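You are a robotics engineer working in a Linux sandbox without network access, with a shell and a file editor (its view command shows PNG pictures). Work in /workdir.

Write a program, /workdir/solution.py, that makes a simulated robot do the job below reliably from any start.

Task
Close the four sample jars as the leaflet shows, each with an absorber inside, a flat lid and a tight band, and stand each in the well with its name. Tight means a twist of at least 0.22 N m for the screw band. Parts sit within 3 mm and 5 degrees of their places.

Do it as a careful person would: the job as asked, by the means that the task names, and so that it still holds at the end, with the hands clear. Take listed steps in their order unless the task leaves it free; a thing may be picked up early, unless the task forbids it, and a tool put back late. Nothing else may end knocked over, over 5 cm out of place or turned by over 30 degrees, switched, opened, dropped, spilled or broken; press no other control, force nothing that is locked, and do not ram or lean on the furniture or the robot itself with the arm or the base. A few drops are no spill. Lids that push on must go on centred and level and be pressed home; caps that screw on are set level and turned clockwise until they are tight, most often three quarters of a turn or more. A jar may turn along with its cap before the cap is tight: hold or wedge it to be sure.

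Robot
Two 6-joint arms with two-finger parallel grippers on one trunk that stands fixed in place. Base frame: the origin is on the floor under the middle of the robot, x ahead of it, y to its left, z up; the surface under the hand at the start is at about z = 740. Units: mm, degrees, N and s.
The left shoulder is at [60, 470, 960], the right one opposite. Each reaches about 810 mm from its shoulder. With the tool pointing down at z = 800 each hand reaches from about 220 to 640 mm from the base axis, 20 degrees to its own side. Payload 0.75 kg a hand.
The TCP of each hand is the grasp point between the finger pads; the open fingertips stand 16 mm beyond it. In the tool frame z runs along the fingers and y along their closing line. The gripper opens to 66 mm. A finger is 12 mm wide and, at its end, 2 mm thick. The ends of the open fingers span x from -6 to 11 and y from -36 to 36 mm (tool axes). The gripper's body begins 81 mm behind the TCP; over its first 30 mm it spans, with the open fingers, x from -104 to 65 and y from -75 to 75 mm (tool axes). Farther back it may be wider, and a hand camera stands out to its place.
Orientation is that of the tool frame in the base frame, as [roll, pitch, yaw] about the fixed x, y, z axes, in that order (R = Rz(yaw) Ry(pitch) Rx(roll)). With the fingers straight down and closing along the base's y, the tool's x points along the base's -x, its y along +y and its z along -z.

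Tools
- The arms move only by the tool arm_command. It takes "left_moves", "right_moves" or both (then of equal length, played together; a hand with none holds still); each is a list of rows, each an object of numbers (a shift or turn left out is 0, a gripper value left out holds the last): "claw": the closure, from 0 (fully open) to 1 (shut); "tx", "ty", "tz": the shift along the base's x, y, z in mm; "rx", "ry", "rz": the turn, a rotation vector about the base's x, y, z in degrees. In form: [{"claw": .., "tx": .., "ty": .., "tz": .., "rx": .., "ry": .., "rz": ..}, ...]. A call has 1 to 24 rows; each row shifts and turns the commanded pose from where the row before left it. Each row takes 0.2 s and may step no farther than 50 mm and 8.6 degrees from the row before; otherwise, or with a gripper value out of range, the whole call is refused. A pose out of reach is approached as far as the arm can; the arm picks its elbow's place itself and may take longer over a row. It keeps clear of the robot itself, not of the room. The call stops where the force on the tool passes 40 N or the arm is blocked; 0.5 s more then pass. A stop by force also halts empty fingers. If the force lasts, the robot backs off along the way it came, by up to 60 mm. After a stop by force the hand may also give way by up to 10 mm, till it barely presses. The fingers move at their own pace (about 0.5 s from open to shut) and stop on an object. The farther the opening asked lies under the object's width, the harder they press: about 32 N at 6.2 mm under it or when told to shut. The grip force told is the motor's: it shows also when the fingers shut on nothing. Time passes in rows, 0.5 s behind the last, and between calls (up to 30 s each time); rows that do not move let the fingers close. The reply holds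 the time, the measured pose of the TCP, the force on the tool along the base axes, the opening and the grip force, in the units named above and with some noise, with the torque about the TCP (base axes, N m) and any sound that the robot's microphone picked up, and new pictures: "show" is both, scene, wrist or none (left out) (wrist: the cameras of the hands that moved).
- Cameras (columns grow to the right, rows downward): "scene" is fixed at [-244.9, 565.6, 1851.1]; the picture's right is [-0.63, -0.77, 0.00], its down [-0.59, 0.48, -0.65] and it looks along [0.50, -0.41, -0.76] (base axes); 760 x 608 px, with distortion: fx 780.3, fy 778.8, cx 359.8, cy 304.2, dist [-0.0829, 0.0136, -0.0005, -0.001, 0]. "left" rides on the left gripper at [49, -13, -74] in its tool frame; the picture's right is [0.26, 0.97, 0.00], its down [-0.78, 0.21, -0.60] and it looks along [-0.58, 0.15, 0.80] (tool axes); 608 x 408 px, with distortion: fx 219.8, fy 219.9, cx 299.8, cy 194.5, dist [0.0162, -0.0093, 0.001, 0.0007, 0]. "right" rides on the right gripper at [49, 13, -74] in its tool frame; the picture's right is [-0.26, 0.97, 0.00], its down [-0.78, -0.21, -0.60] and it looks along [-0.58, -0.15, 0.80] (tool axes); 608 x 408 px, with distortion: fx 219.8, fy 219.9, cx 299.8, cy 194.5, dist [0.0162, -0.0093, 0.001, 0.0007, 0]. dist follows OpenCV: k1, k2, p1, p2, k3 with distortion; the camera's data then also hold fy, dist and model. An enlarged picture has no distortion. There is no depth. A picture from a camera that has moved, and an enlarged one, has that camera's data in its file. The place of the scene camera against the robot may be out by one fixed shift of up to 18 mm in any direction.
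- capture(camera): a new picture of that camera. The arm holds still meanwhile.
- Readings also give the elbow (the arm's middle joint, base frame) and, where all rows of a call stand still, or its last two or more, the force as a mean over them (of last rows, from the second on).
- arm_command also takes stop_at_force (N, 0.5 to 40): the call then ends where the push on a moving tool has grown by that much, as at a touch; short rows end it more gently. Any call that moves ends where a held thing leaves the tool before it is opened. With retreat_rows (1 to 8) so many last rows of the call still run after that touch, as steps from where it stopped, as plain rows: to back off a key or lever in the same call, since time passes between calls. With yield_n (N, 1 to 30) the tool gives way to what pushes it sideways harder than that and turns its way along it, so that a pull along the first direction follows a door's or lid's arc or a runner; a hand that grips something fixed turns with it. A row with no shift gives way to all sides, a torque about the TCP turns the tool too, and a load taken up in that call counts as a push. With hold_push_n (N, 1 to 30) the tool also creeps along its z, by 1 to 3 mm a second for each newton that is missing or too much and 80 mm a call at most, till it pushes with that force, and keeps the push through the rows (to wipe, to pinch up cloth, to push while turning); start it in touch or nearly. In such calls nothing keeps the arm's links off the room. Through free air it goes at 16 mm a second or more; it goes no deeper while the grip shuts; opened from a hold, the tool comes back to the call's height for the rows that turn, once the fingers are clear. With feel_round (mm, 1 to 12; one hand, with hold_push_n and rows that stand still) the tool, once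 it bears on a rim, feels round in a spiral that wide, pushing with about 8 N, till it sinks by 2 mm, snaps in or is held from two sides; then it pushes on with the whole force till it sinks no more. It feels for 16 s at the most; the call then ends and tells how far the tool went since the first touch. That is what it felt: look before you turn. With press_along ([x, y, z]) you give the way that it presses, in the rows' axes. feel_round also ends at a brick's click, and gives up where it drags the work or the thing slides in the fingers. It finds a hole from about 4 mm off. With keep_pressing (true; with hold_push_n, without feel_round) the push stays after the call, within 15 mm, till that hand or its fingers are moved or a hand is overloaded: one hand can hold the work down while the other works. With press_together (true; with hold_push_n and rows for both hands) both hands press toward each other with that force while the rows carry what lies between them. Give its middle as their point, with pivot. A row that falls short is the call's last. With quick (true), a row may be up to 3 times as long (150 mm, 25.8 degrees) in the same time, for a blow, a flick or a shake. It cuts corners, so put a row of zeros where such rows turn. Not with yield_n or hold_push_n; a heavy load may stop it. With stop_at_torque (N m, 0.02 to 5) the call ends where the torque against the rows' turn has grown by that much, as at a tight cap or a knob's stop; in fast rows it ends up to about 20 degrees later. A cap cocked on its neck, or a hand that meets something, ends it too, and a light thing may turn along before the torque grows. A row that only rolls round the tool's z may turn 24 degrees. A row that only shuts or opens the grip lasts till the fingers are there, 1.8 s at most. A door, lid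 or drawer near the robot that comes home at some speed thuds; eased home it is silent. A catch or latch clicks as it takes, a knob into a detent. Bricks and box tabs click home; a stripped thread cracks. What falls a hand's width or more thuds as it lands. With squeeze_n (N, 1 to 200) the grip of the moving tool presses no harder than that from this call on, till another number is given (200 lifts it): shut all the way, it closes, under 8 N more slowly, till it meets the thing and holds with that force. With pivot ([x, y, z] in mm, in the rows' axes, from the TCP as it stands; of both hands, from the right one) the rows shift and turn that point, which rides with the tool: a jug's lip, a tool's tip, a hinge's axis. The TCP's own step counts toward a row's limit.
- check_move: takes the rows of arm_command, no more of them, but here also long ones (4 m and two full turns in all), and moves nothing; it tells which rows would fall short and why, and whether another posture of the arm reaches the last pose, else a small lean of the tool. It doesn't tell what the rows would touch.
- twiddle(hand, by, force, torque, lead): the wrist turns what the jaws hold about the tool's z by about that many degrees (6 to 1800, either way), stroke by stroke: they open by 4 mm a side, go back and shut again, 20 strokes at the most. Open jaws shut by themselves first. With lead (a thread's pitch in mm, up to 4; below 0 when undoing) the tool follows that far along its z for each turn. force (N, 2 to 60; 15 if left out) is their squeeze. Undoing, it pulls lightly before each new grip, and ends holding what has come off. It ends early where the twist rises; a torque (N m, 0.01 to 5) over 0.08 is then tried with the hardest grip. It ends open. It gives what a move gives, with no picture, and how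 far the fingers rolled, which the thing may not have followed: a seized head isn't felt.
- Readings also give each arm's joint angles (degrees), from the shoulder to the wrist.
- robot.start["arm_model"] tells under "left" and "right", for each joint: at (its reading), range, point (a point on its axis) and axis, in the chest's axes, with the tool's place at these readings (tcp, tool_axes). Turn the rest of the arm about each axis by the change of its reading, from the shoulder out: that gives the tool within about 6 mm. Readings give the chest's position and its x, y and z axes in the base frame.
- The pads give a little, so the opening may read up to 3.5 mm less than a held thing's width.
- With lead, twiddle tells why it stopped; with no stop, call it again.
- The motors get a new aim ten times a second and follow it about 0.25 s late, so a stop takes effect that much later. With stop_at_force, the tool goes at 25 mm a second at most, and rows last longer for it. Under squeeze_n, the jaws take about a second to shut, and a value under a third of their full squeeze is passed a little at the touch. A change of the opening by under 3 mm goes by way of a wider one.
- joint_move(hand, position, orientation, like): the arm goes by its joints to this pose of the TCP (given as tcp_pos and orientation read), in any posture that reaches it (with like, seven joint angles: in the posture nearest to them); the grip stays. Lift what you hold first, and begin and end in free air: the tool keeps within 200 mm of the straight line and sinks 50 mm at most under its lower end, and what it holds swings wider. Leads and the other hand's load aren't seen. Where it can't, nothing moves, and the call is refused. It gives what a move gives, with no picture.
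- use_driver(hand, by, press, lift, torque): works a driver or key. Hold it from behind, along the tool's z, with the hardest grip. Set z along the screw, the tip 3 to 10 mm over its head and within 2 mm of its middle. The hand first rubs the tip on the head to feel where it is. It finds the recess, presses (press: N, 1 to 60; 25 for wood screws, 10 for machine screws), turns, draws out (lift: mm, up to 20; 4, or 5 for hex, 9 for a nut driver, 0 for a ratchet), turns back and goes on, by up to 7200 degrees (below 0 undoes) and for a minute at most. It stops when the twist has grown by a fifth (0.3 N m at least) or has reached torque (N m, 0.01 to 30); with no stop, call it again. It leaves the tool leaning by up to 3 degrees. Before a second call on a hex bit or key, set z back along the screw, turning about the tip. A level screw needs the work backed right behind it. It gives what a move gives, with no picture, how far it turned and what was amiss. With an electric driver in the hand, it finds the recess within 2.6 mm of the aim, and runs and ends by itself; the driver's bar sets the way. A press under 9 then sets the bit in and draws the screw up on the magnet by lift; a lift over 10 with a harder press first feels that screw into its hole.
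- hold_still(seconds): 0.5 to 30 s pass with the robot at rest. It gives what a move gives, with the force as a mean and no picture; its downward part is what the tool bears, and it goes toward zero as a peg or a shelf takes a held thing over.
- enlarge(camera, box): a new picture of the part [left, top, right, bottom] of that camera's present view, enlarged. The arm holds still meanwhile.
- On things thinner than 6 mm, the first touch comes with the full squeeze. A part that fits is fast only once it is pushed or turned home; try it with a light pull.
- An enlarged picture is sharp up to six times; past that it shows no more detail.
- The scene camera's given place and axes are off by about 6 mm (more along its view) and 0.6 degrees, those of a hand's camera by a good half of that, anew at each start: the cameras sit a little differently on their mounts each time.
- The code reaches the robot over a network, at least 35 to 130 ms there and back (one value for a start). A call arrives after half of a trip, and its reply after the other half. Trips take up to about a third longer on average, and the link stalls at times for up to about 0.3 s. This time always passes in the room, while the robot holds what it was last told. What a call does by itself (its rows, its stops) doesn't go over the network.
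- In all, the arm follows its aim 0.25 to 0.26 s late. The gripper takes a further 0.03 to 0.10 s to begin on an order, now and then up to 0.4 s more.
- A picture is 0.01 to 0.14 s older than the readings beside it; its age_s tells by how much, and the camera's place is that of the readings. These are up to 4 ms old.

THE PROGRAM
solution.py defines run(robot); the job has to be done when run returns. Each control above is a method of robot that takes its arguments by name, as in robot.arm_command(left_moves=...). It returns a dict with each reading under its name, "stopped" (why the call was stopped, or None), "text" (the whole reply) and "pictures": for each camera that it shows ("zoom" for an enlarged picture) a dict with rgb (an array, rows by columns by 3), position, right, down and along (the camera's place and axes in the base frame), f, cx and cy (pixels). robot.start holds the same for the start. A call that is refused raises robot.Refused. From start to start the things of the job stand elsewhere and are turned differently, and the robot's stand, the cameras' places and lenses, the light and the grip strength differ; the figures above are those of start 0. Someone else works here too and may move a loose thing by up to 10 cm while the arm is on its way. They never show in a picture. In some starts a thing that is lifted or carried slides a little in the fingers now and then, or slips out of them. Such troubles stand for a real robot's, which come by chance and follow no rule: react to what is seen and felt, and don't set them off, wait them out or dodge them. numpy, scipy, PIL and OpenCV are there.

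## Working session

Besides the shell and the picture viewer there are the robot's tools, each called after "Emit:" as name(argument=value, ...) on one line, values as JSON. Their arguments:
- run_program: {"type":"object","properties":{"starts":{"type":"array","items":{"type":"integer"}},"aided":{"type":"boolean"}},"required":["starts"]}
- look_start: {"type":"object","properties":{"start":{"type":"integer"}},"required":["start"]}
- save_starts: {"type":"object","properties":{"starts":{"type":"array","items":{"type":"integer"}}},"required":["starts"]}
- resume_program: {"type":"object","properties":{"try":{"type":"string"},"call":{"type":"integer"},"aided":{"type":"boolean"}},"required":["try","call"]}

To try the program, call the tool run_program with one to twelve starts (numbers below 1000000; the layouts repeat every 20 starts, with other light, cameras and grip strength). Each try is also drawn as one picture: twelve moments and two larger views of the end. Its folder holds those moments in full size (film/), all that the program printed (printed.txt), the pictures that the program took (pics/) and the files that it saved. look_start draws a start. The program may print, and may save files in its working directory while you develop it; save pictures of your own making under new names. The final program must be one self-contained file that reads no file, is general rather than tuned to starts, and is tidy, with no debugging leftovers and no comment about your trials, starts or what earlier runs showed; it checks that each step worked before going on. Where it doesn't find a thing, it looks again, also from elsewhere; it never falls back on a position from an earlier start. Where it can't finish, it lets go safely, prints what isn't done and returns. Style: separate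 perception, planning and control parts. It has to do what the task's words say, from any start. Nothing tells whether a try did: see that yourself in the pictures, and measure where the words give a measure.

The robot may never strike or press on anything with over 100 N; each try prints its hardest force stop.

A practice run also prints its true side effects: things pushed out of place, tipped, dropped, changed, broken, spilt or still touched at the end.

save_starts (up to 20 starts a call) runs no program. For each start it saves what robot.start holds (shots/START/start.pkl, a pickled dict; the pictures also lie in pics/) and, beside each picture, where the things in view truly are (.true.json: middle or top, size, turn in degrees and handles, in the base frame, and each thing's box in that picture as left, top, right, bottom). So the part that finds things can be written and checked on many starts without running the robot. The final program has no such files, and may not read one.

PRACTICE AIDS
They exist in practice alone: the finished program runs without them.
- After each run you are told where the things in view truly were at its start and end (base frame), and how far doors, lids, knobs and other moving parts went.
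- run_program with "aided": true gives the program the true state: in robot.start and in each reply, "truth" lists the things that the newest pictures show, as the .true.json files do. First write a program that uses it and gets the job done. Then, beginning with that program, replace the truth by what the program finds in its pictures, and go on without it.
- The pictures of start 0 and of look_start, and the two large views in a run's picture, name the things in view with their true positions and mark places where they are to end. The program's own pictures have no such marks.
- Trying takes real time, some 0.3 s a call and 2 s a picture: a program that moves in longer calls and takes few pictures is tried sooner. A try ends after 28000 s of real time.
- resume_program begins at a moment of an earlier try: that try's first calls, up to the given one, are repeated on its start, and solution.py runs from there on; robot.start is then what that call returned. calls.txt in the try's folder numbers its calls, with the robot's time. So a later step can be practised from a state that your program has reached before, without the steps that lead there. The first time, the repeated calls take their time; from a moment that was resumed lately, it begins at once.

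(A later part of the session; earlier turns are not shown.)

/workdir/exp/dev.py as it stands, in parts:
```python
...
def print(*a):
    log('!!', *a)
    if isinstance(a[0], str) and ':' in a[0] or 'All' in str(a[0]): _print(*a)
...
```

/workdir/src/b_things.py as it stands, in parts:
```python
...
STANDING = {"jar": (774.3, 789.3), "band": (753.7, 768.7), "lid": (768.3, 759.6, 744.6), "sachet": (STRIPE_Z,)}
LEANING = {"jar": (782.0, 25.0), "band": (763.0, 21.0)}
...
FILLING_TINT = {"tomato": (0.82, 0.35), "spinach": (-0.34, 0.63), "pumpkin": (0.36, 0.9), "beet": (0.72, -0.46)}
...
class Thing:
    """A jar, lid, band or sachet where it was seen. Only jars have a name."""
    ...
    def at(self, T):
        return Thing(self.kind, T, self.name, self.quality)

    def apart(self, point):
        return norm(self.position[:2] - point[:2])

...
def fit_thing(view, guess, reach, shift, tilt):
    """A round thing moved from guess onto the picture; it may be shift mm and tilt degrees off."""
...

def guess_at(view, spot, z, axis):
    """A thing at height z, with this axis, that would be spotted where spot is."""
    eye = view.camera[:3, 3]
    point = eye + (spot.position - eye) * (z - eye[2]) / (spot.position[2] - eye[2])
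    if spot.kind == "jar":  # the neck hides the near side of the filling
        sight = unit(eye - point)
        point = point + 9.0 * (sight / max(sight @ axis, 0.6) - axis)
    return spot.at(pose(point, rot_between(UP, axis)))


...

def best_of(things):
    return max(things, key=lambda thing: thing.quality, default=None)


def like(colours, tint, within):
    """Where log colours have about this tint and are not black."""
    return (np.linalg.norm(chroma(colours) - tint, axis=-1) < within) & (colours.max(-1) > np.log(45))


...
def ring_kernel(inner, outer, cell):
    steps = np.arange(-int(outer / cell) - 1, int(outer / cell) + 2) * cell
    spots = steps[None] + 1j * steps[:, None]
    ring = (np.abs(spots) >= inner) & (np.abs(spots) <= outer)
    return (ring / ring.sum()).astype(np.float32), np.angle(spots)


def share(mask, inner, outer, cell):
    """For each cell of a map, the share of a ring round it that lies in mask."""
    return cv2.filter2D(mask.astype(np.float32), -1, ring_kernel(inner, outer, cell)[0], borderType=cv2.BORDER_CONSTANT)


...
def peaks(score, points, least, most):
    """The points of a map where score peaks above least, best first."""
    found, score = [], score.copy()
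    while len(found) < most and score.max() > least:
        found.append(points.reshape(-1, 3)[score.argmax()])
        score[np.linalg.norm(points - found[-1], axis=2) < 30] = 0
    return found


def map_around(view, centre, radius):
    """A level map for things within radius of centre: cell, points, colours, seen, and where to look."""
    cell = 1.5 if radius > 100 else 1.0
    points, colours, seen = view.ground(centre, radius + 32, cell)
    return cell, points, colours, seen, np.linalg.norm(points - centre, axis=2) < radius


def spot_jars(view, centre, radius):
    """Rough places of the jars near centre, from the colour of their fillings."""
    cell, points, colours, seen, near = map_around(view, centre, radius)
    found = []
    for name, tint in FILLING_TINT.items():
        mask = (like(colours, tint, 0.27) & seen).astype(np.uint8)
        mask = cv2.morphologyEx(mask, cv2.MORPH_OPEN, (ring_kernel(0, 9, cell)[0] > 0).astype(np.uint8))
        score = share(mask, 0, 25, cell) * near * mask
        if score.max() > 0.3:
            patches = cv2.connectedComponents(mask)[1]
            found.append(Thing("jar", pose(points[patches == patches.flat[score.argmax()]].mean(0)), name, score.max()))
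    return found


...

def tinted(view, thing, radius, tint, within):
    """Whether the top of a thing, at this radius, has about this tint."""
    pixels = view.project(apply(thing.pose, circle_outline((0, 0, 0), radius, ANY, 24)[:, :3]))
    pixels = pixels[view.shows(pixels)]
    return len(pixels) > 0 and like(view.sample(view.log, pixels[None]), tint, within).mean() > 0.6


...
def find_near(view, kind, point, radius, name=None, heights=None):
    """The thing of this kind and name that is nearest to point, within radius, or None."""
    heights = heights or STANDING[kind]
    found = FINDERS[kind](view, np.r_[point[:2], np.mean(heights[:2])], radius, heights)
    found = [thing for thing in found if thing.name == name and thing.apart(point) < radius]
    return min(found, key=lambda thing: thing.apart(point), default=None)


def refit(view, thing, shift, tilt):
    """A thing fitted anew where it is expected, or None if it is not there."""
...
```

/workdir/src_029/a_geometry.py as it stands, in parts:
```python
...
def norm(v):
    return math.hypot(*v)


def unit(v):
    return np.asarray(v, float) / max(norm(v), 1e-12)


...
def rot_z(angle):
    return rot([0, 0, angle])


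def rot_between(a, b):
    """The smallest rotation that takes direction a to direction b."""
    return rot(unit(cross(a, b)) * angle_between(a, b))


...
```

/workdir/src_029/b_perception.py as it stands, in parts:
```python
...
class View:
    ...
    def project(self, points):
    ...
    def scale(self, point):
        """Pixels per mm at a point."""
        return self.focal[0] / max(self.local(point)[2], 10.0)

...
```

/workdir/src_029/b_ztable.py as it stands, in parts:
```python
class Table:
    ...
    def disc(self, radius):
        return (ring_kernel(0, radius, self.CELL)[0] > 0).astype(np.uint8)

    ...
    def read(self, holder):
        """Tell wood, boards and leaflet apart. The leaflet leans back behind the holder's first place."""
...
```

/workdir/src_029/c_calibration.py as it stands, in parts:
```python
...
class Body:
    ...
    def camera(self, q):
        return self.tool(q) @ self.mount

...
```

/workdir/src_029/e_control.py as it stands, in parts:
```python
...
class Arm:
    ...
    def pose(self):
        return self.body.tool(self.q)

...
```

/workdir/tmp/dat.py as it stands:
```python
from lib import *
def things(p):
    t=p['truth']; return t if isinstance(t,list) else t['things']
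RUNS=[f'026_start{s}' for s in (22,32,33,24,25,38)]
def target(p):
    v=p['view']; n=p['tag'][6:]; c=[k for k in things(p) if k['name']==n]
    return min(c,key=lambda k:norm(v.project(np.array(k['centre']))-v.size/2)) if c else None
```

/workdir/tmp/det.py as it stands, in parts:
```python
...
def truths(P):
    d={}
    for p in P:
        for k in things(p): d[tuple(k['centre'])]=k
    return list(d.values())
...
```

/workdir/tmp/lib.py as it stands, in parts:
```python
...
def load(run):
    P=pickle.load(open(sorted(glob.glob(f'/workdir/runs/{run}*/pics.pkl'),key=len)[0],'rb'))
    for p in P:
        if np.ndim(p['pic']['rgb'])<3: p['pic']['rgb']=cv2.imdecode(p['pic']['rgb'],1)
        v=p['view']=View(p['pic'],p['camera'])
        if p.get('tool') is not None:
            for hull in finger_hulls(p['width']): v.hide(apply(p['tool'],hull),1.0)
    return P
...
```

View /workdir/tmp/a.png

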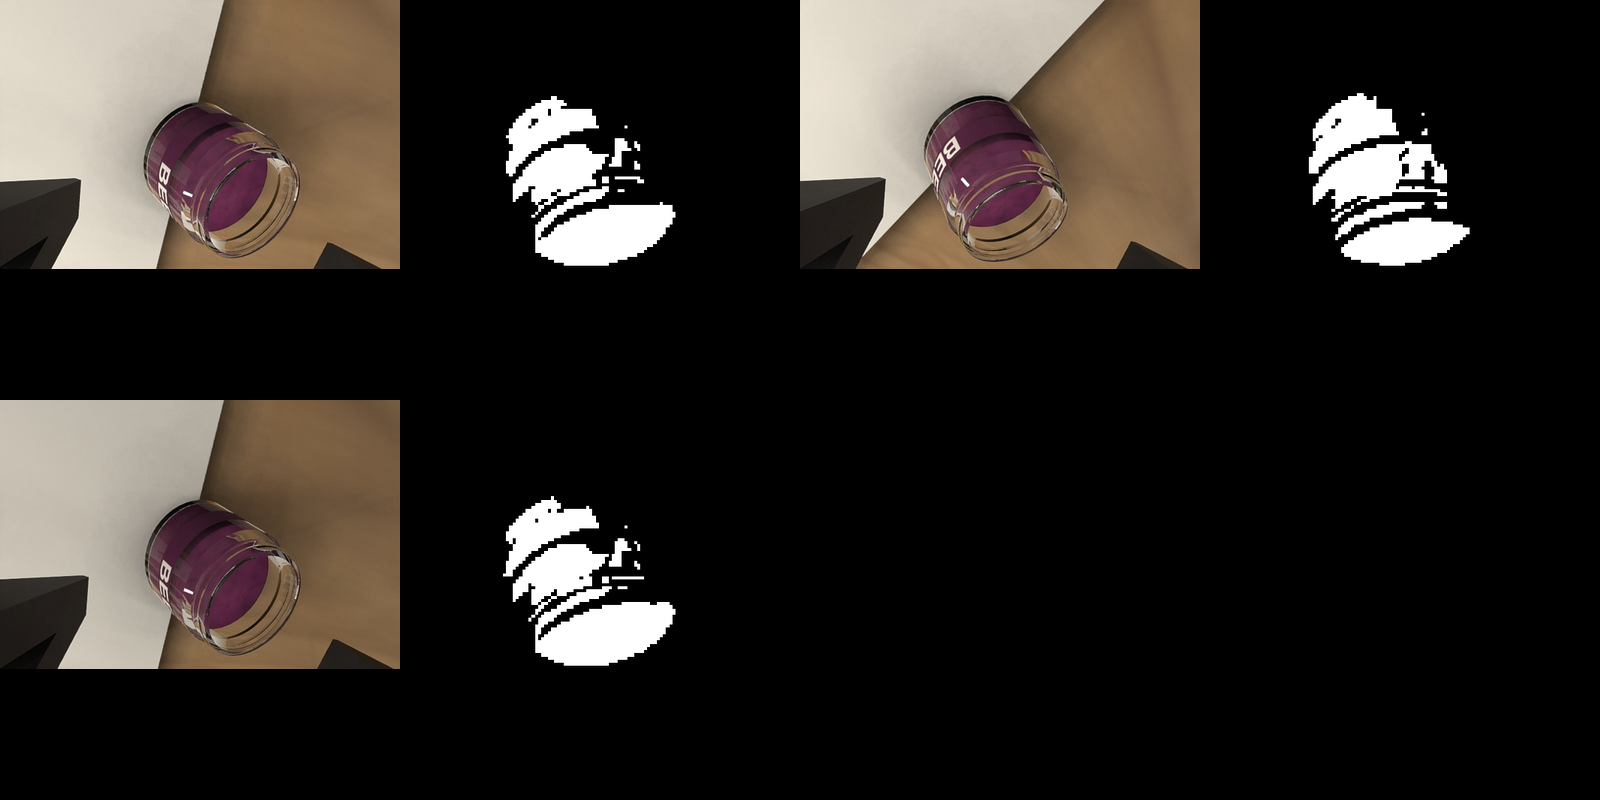

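```bash
cd /workdir; python - <<'E'
p='src/b_things.py'; s=open(p).read()
a=s.index('def guess_at'); b=s.index('def best_of')
s=s[:a]+'''def guess_at(view, spot, z, axis, depth):
    """A thing at height z, with this axis, whose point depth mm under its origin is seen where spot is."""
    eye = view.camera[:3, 3]
    point = eye + (spot.position - eye) * (z - depth * axis[2] - eye[2]) / (spot.position[2] - eye[2])
    return spot.at(pose(point + depth * axis, rot_between(UP, axis)))


def fit_lying(view, spot, heights):
    """Fit a spotted thing: level at one of these heights, or else leaning on a board's edge."""
    depths = (8.0, 12.0, 4.0) if spot.kind == "jar" else (0.0,)
    best = best_of(fit_thing(view, guess_at(view, spot, z, UP, depth), 3.0, (8, 8, 2), 0.3)
                   for z in heights for depth in depths)
    if best.quality > 0.85 or spot.kind not in LEANING:
        return best
    z, tilt = LEANING[spot.kind]
    leaning = best_of(fit_thing(view, guess_at(view, spot, z, rot(rot_z(turn) @ [tilt, 0, 0])[:, 2], depth), 3.5, (8, 8, 4), 5.0)
                      for turn in range(0, 360, 30) for depth in depths[:2])
    return leaning if leaning.tilt > 12 and leaning.quality > best.quality + 0.03 else best


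'''+s[b:]
a=s.index('        mask = (like(colours, tint, 0.27) & seen)'); b=s.index('    return found\n\n\ndef find_jars')
s=s[:a]+'''        mask = cv2.morphologyEx((like(colours, tint, 0.27) & seen).astype(np.uint8), cv2.MORPH_CLOSE, disc(3.1, cell))
        mask = cv2.morphologyEx(mask, cv2.MORPH_OPEN, disc(10, cell))
        score = share(mask, 0, 25, cell) * near * mask
        if score.max() > 0.35:
            patches = cv2.connectedComponents(mask)[1]
            found.append(Thing("jar", pose(points[patches == patches.flat[score.argmax()]].mean(0)), name, score.max()))
'''+s[b:]
s=s.replace('''def share(mask''','''def disc(radius, cell):
    return (ring_kernel(0, radius, cell)[0] > 0).astype(np.uint8)


def share(mask''')
s=s.replace('''    cell, points, colours, seen, near = map_around(view, centre, radius)
    found = []
    for name, tint''','''    cell, points, colours, seen, near = map_around(view, centre, radius + 10)
    found = []
    for name, tint''')
open(p,'w').write(s)
p='src/b_ztable.py'; s=open(p).read()
s=s.replace("return (ring_kernel(0, radius, self.CELL)[0] > 0).astype(np.uint8)","return disc(radius, self.CELL)")
open(p,'w').write(s)
E
cat > tmp/t9.py <<'E'
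from dat import *
def top(k): return np.array(k['centre'])+[0,0,5.3]
L=[]
for r in RUNS:
    for i,p in enumerate(load(r)):
        if p['tag'].startswith('close') and p['tag'].endswith('jar') and target(p): L.append((r[-3:],i,p['view'],target(p),top(target(p))+[5,-5,0]))
for r in ('028','029_start1','029_start5','029_start12'):
    for i,p in enumerate(load(r)):
        if p['tag'].endswith('inspect') and p['target'] is not None:
            c=[k for k in p['truth'] if k['name'].endswith(' jar') and norm(np.array(k['centre'][:2])-p['target'][:2])<30]
            if c: L.append((r[-3:],i,p['view'],c[0],p['target']))
out=[]
for r,i,v,k,c in L:
    n=k['name'].split()[0]; t0=time.time(); t=find_near(v,'jar',c,30,n)
    s=[s for s in spot_jars(v,np.r_[c[:2],781],30) if s.name==n]; d=None
    if t and s:
        ds=np.arange(-5,25); e=np.linalg.norm(v.project(t.position-np.outer(ds,t.axis))-v.project(s[0].position),axis=1)/v.scale(t.position); d=(int(ds[e.argmin()]),round(e.min(),1))
    out.append(f"{r} {i} {n[:4]} {k['tilt']:2} "+(f"{t.tilt:2.0f} q{t.quality:.2f} d{norm((t.position-top(k))[:2]):2.0f} {d}" if t else f'NONE {len(s)}'))
for j in range(0,len(out),3): print(' | '.join(o.ljust(44) for o in out[j:j+3]))
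E
cd tmp; python t9.py; python det.py | grep -E "jar|^0" | cut -c1-250
```

```text
t22 20 toma 21 NONE 1                        | t22 22 beet  0  1 q0.94 d 2 (-3, np.float64(0.1)) | t22 23 spin  0  0 q0.96 d 3 (-4, np.float64(0.2))
t22 24 pump  0  0 q0.98 d 4 (-5, np.float64(1.0)) | t32 20 pump  0  0 q0.93 d 7 (-5, np.float64(2.7)) | t32 21 toma 21 20 q0.93 d 5 (0, np.float64(0.5))
t32 22 beet  0  0 q0.97 d 6 (-5, np.float64(0.1)) | t32 24 spin  0  0 q1.00 d 5 (-5, np.float64(1.3)) | t33 20 beet 22 NONE 1                       
t33 22 toma  0 NONE 1                        | t33 23 pump  0  0 q0.98 d 6 (-4, np.float64(0.1)) | t33 25 spin  0  0 q0.96 d 7 (-5, np.float64(1.2))
t24 20 pump 20 NONE 1                        | t24 21 beet 31 NONE 1                        | t24 23 toma  0  0 q0.97 d 6 (-3, np.float64(0.1))
t24 25 spin 20 NONE 1                        | t25 20 toma  0  0 q0.95 d 6 (-5, np.float64(1.0)) | t25 21 spin  0  0 q0.91 d 6 (-5, np.float64(0.2))
t25 23 pump  0  0 q1.00 d 7 (-3, np.float64(0.1)) | t25 25 beet  0  0 q0.97 d 5 (-4, np.float64(0.0)) | t38 20 pump  0  0 q0.99 d 1 (-5, np.float64(1.8))
t38 21 spin 22 22 q0.90 d 3 (-5, np.float64(0.3)) | t38 23 beet  0  0 q0.99 d 1 (-2, np.float64(0.0)) | t38 25 toma  0 29 q0.71 d 9 (14, np.float64(1.4))
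028 24 toma  0  0 q0.86 d 6 (-3, np.float64(0.0)) | 028 34 spin  0  0 q0.95 d 6 (-3, np.float64(0.1)) | 028 39 beet  0  0 q0.96 d 6 (-5, np.float64(0.2))
028 44 toma  0  0 q0.94 d 7 (-3, np.float64(0.2)) | 028 49 pump  0  0 q0.88 d10 (-5, np.float64(0.4)) | rt1 28 pump  0  0 q0.82 d 4 (-3, np.float64(0.1))
rt1 34 beet 30 29 q0.69 d 6 (13, np.float64(4.1)) | rt1 35 beet 30 30 q0.86 d 7 (13, np.float64(3.7)) | rt1 36 beet 30 NONE 0                       
rt1 42 beet 30 NONE 1                        | rt1 43 beet 30 30 q0.81 d 7 (13, np.float64(3.8)) | rt1 44 beet 30 NONE 0                       
rt1 54 beet 30 29 q0.70 d 7 (13, np.float64(4.5)) | rt1 55 beet 30 29 q0.83 d 7 (13, np.float64(3.6)) | rt1 56 beet 30 NONE 0                       
rt1 66 beet 30 NONE 1                        | rt1 67 beet 30 29 q0.84 d 7 (13, np.float64(4.0)) | rt1 68 beet 30 NONE 0                       
rt1 69 toma  0  0 q0.96 d 6 (2, np.float64(0.5)) | rt1 75 spin  0  0 q0.97 d 4 (-4, np.float64(0.1)) | rt5 24 toma  0  0 q0.93 d 6 (-4, np.float64(0.3))
rt5 34 spin  0  0 q0.89 d 6 (-3, np.float64(0.0)) | rt5 40 beet  0  0 q1.00 d 5 (-5, np.float64(0.6)) | rt5 46 toma  0  0 q0.98 d 7 (-3, np.float64(0.1))
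rt5 52 pump  0  0 q0.92 d10 (-5, np.float64(0.3)) | t12 24 pump  0  0 q0.95 d 5 (-3, np.float64(0.2)) | t12 27 toma 21 21 q0.95 d 4 (7, np.float64(1.9))
t12 34 pump  0  0 q0.91 d 6 (-4, np.float64(0.0)) | t12 40 toma  0  0 q0.89 d 5 (-3, np.float64(0.1)) | t12 46 beet  0  0 q0.99 d 6 (-5, np.float64(0.4))
t12 52 spin  0  0 q0.94 d 5 (-4, np.float64(0.2))
026_start22 13.0 s
   beet jar [316.0, 362.0, 769.0] 0 [(0.75, 1.0, 7.0, 0.0)]
   tomato jar [461.0, 210.0, 776.0] 21 [(0.5799999833106995, 13.0, 0.0, 0.0)]
026_start32 13.2 s
   pumpkin jar [240.0, 58.0, 769.0] 0 [(0.5899999737739563, 9.0, 7.0, 0.0)]
  false [(0, 'jar', 'pumpkin', [241.0, 100.0, 781.0], 0.4, ''), (0, 'sachet', None, [303.0, 230.0, 760.0], 0.8, ''), (0, 'sachet', None, [288.0, 344.0, 760.0], 0.8, ''), (1, 'band', None, [396.0, 151.0, 763.0], 0.66, ''), (3, 'sachet', None, [646.0, 
026_start33 11.0 s
   beet jar [308.0, 196.0, 776.0] 22 [(0.8100000023841858, 6.0, 0.0, 0.0)]
  false [(0, 'jar', 'tomato', [633.0, 325.0, 781.0], 0.7, ''), (0, 'band', None, [305.0, 162.0, 763.0], 0.68, ''), (1, 'band', None, [407.0, 315.0, 764.0], 0.63, ''), (1, 'sachet', None, [451.0, 428.0, 760.0], 0.8, ''), (1, 'sachet', None, [461.0, 43
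026_start24 9.2 s
   beet jar [345.0, 254.0, 778.0] 31 [(0.9100000262260437, 4.0, -2.0, 0.0)]
   pumpkin jar [453.0, 218.0, 776.0] 20 [(0.6200000047683716, 20.0, 0.0, 0.0)]
   spinach jar [491.0, 511.0, 776.0] 20 [(0.7699999809265137, 10.0, 0.0, 0.0)]
026_start25 10.1 s
   beet jar [365.0, 442.0, 784.0] 0 [(0.75, 7.0, -8.0, 0.0)]
   spinach jar [338.0, 223.0, 769.0] 0 []
026_start38 11.0 s
```

```bash
cd /workdir; python - <<'E'
p='src/b_things.py'; s=open(p).read()
a=s.index('def guess_at'); b=s.index('def best_of')
s=s[:a]+'''def guess_at(view, spot, z, axis, depth):
    """A thing at height z, with this axis, that would be spotted where spot is: depth mm under its origin."""
    eye = view.camera[:3, 3]
    point = eye + (spot.position - eye) * (z - depth * axis[2] - eye[2]) / (spot.position[2] - eye[2])
    if spot.kind == "jar" and depth == 0:  # the neck hides the near side of the filling's top
        sight = unit(eye - point)
        point = point + 9.0 * (sight / max(sight @ axis, 0.6) - axis)
    return spot.at(pose(point + depth * axis, rot_between(UP, axis)))


def fit_lying(view, spot, heights, depth=0.0):
    """Fit a spotted thing: level at one of these heights, or else leaning on a board's edge."""
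    best = best_of(fit_thing(view, guess_at(view, spot, z, UP, depth), 3.0, (8, 8, 2), 0.3) for z in heights)
    if best.quality > 0.85 or spot.kind not in LEANING:
        return best
    z, tilt = LEANING[spot.kind]
    guesses = [guess_at(view, spot, z, rot(rot_z(turn) @ [tilt, 0, 0])[:, 2], depth) for turn in range(0, 360, 30)]
    leaning = best_of(fit_thing(view, guess, 3.5, (8, 8, 4), 5.0) for guess in guesses)
    if leaning.quality < 0.85:
        leaning = refit(view, leaning, (8, 8, 4), 5.0) or leaning
    return leaning if leaning.tilt > 12 and leaning.quality > best.quality + 0.03 else best


'''+s[b:]
a=s.index('def spot_jars'); b=s.index('def tinted')
s=s[:a]+'''def spot_jars(view, centre, radius, gaps=0.0):
    """Rough places of the jars near centre, from the colour of their fillings. gaps: mm of glass edges to bridge."""
    cell, points, colours, seen, near = map_around(view, centre, radius + 10)
    found = []
    for name, tint in FILLING_TINT.items():
        mask = cv2.morphologyEx((like(colours, tint, 0.27) & seen).astype(np.uint8), cv2.MORPH_CLOSE, disc(gaps / 2, cell))
        mask = cv2.morphologyEx(mask, cv2.MORPH_OPEN, disc(9, cell))
        score = share(mask, 0, 25, cell) * near * mask
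        if score.max() > 0.3:
            patches = cv2.connectedComponents(mask)[1]
            found.append(Thing("jar", pose(points[patches == patches.flat[score.argmax()]].mean(0)), name, score.max()))
    return found


def find_jars(view, centre, radius, heights=STANDING["jar"]):
    found = []
    for gaps, depth in ((0.0, 0.0), (6.2, 13.0), (6.2, 6.0)):  # by the filling's top, else by all of it
        sure = {jar.name for jar in found if jar.quality > 0.85}
        found += [fit_lying(view, spot, heights, depth) for spot in spot_jars(view, centre, radius, gaps) if spot.name not in sure]
    found = [best_of(jar for jar in found if jar.name == name) for name in WELLS]
    return [jar for jar in found if jar and jar.quality > 0.68]


'''+s[b:]
open(p,'w').write(s)
E
cd tmp; sed -i 's/,round(e.min(),1))/,)/; s/ {d}"/ {time.time()-t0:.0f}s"/; s/ljust(44)/ljust(34)/; s/range(0,len(out),3)/range(0,len(out),4)/; s/j:j+3/j:j+4/' t9.py; python t9.py; python det.py | grep -E "jar|^0" | cut -c1-150
```

```text
t22 20 toma 21 22 q0.87 d 3 0s     | t22 22 beet  0  1 q0.93 d 2 0s     | t22 23 spin  0  0 q0.99 d 3 0s     | t22 24 pump  0  0 q0.98 d 4 0s    
t32 20 pump  0  0 q0.93 d 7 0s     | t32 21 toma 21 20 q0.93 d 5 0s     | t32 22 beet  0  0 q0.97 d 6 0s     | t32 24 spin  0  0 q1.00 d 5 0s    
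t33 20 beet 22 22 q1.00 d 5 0s     | t33 22 toma  0  0 q0.99 d 6 0s     | t33 23 pump  0  0 q1.00 d 5 0s     | t33 25 spin  0  0 q0.99 d 6 0s    
t24 20 pump 20 20 q0.95 d 3 0s     | t24 21 beet 31 32 q0.92 d 4 0s     | t24 23 toma  0  0 q1.00 d 6 0s     | t24 25 spin 20 19 q0.99 d 9 0s    
t25 20 toma  0  0 q0.95 d 6 0s     | t25 21 spin  0  0 q0.91 d 6 0s     | t25 23 pump  0  0 q1.00 d 7 0s     | t25 25 beet  0  0 q1.00 d 5 0s    
t38 20 pump  0  0 q0.99 d 1 0s     | t38 21 spin 22 22 q0.91 d 3 0s     | t38 23 beet  0  0 q1.00 d 1 0s     | t38 25 toma  0  0 q1.00 d 2 0s    
028 24 toma  0  0 q0.97 d 6 0s     | 028 34 spin  0  0 q0.95 d 6 0s     | 028 39 beet  0  0 q1.00 d 6 0s     | 028 44 toma  0  0 q0.94 d 7 0s    
028 49 pump  0  0 q0.91 d10 0s     | rt1 28 pump  0  0 q0.95 d 3 0s     | rt1 34 beet 30 29 q0.82 d 6 1s     | rt1 35 beet 30 29 q0.85 d 7 0s    
rt1 36 beet 30 NONE 1              | rt1 42 beet 30 33 q0.82 d 9 1s     | rt1 43 beet 30 30 q0.82 d 7 1s     | rt1 44 beet 30 NONE 1             
rt1 54 beet 30 30 q0.81 d 6 1s     | rt1 55 beet 30 30 q0.81 d 7 1s     | rt1 56 beet 30 NONE 1              | rt1 66 beet 30 35 q0.82 d 9 1s    
rt1 67 beet 30 30 q0.83 d 7 1s     | rt1 68 beet 30 NONE 1              | rt1 69 toma  0  0 q0.95 d 6 0s     | rt1 75 spin  0  0 q0.97 d 4 0s    
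rt5 24 toma  0  0 q0.97 d 6 0s     | rt5 34 spin  0  0 q0.95 d 6 0s     | rt5 40 beet  0  0 q1.00 d 5 0s     | rt5 46 toma  0  0 q0.98 d 7 0s    
rt5 52 pump  0  0 q0.91 d10 0s     | t12 24 pump  0  0 q1.00 d 6 0s     | t12 27 toma 21 20 q0.95 d 4 0s     | t12 34 pump  0  0 q0.93 d 6 0s    
t12 40 toma  0  0 q0.89 d 5 0s     | t12 46 beet  0  0 q0.99 d 6 0s     | t12 52 spin  0  0 q0.93 d 5 0s    
026_start22 17.2 s
   beet jar [316.0, 362.0, 769.0] 0 [(0.75, 2.0, 7.0, 0.0)]
   tomato jar [461.0, 210.0, 776.0] 21 [(0.49000000953674316, 13.0, 0.0, 0.0)]
026_start32 15.8 s
   pumpkin jar [240.0, 58.0, 769.0] 0 [(0.5799999833106995, 9.0, 7.0, 0.0)]
  false [(0, 'jar', 'pumpkin', [238.0, 101.0, 781.0], 0.32, ''), (0, 'sachet', None, [303.0, 230.0, 760.0], 0.8, ''), (0, 'sachet', None, [288.0, 344.
026_start33 14.5 s
   beet jar [308.0, 196.0, 776.0] 22 [(0.8100000023841858, 6.0, 0.0, 0.0)]
  false [(0, 'jar', 'tomato', [632.0, 325.0, 781.0], 0.7, ''), (0, 'band', None, [305.0, 162.0, 763.0], 0.69, ''), (1, 'sachet', None, [451.0, 428.0, 
026_start24 12.6 s
   beet jar [345.0, 254.0, 778.0] 31 [(0.9100000262260437, 3.0, -2.0, 0.0)]
   pumpkin jar [453.0, 218.0, 776.0] 20 []
026_start25 14.0 s
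   beet jar [365.0, 442.0, 784.0] 0 [(0.7599999904632568, 7.0, -8.0, 0.0)]
   spinach jar [338.0, 223.0, 769.0] 0 []
026_start38 14.7 s
   spinach jar [314.0, 148.0, 777.0] 22 [(0.8299999833106995, 4.0, -1.0, 0.0)]
```

```bash
cd /workdir/tmp; python - <<'E'
from det import *
for r in RUNS+['029_start1','029_start5','029_start12']:
    P=load(r); S=[p for p in P if p['tag'].endswith('survey')][:9]; TR=[k for k in truths(S) if k['name'].endswith(' jar')]
    for gaps in (0,3.1,6.2):
        out=[]
        for i,p in enumerate(S):
            v=p['view']; c=v.camera[:3,3]+[40,0,0]
            for t in spot_jars(v,np.r_[c[:2],781],300,gaps):
                d=min([t.apart(top(k)) for k in TR if t.name in k['name']],default=99)
                out.append((t.name[:2],f'{i}:{t.quality:.2f}/{d:.0f}'))
        print(r[-3:],gaps,' | '.join(n+' '+' '.join(o for m,o in out if m==n) for n in ('to','sp','pu','be')))
E
```

```text
t22 0 to 1:0.49/13 | sp 0:0.81/5 1:0.79/7 2:0.60/9 | pu 0:0.47/21 1:0.73/4 2:0.67/4 3:0.73/7 | be 0:0.75/2
t22 3.1 to 1:0.49/13 | sp 0:0.81/5 1:0.79/7 2:0.60/9 | pu 0:0.47/21 1:0.73/4 2:0.67/4 3:0.74/7 | be 0:0.75/2
t22 6.2 to 1:0.61/13 | sp 0:0.81/5 1:0.79/7 2:0.60/9 | pu 0:0.47/21 1:0.74/4 2:0.67/4 3:0.75/7 | be 0:0.75/2
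t32 0 to 1:0.35/19 4:0.61/8 | sp 0:0.85/1 4:0.83/8 | pu 0:0.32/43 4:0.58/9 | be 0:0.60/6 4:0.67/13
t32 3.1 to 1:0.38/18 4:0.61/8 | sp 0:0.85/1 4:0.83/8 | pu 0:0.41/41 4:0.58/9 | be 0:0.60/6 4:0.67/13
t32 6.2 to 1:0.68/12 4:0.61/8 | sp 0:0.85/1 4:0.84/8 | pu 0:0.42/41 4:0.58/9 5:0.41/25 | be 0:0.60/6 4:0.67/13
t33 0 to 0:0.70/39 1:0.81/19 2:0.72/20 3:0.89/14 | sp 0:0.79/4 1:0.84/7 | pu 0:0.70/1 1:0.85/6 4:0.81/6 | be 4:0.81/6
t33 3.1 to 0:0.70/39 1:0.81/19 2:0.72/20 3:0.89/14 | sp 0:0.79/4 1:0.84/7 | pu 0:0.70/1 1:0.85/6 4:0.82/6 | be 4:0.81/6
t33 6.2 to 0:0.70/39 1:0.88/20 2:0.74/20 3:0.89/14 | sp 0:0.79/4 1:0.84/7 | pu 0:0.70/1 1:0.85/6 4:0.87/6 | be 4:0.81/6
t24 0 to 0:0.56/9 1:0.91/3 4:0.81/9 | sp 0:0.31/20 1:0.56/21 | pu  | be 4:0.91/3
t24 3.1 to 0:0.57/9 1:0.91/3 4:0.81/9 | sp 0:0.32/20 1:0.72/10 | pu 1:0.62/21 | be 4:0.91/3
t24 6.2 to 0:0.57/9 1:0.91/3 4:0.82/9 | sp 0:0.32/20 1:0.78/10 | pu 1:0.65/20 | be 4:0.91/3
t25 0 to 0:0.57/4 4:0.80/4 | sp 1:0.66/4 4:0.70/3 | pu 0:0.51/25 1:0.77/9 2:0.70/9 3:0.32/21 | be 0:0.76/7
t25 3.1 to 0:0.59/5 4:0.80/4 | sp 1:0.66/4 4:0.70/3 | pu 0:0.53/16 1:0.77/9 2:0.70/9 3:0.33/21 | be 0:0.76/7
t25 6.2 to 0:0.72/10 4:0.80/4 | sp 1:0.67/5 4:0.70/3 | pu 0:0.55/16 1:0.77/9 2:0.70/9 3:0.68/21 | be 0:0.76/7
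t38 0 to 0:0.82/11 1:0.74/2 | sp 4:0.83/4 | pu 4:0.80/1 5:0.69/7 | be 0:0.76/7 1:0.87/3 4:0.43/19
t38 3.1 to 0:0.82/11 1:0.74/2 | sp 4:0.83/4 | pu 4:0.80/1 5:0.79/8 | be 0:0.76/7 1:0.87/3 4:0.44/19
t38 6.2 to 0:0.83/11 1:0.74/2 | sp 0:0.53/12 4:0.83/4 | pu 4:0.80/1 5:0.80/10 | be 0:0.76/7 1:0.87/3 4:0.47/18
rt1 0 to 0:0.64/12 1:0.84/3 2:0.49/2 | sp 0:0.50/8 3:0.81/6 4:0.84/5 | pu 0:0.77/14 4:0.72/2 | be 3:0.32/19 4:0.59/20
rt1 3.1 to 0:0.68/18 1:0.85/3 2:0.73/14 | sp 0:0.51/8 3:0.81/6 4:0.84/5 | pu 0:0.79/14 4:0.72/2 | be 3:0.38/19 4:0.59/20
rt1 6.2 to 0:0.75/20 1:0.86/5 2:0.76/14 | sp 0:0.57/4 3:0.81/6 4:0.84/5 | pu 0:0.81/14 4:0.72/2 | be 3:0.40/19 4:0.61/19
rt5 0 to 0:0.76/5 4:0.41/25 | sp 0:0.46/9 3:0.72/7 | pu 1:0.57/11 2:0.71/9 3:0.76/10 | be 3:0.84/7 4:0.66/9
rt5 3.1 to 0:0.76/5 4:0.50/26 | sp 0:0.46/9 3:0.74/7 | pu 1:0.69/12 2:0.71/9 3:0.76/10 | be 3:0.84/7 4:0.66/9
rt5 6.2 to 0:0.76/5 4:0.51/26 | sp 0:0.46/9 3:0.74/7 | pu 1:0.77/11 2:0.71/9 3:0.76/10 | be 3:0.84/7 4:0.66/9
t12 0 to 0:0.81/4 3:0.56/22 6:0.95/8 | sp 0:0.66/15 4:0.75/5 | pu 0:0.80/6 | be 0:0.72/13 4:0.57/9
t12 3.1 to 0:0.81/4 3:0.70/19 6:0.95/8 | sp 0:0.67/14 4:0.75/5 | pu 0:0.80/6 | be 0:0.72/13 4:0.60/8
t12 6.2 to 0:0.82/4 3:0.81/16 6:0.95/8 | sp 0:0.69/14 4:0.75/5 | pu 0:0.80/6 4:0.48/31 5:0.55/28 | be 0:0.72/13 4:0.61/8
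```

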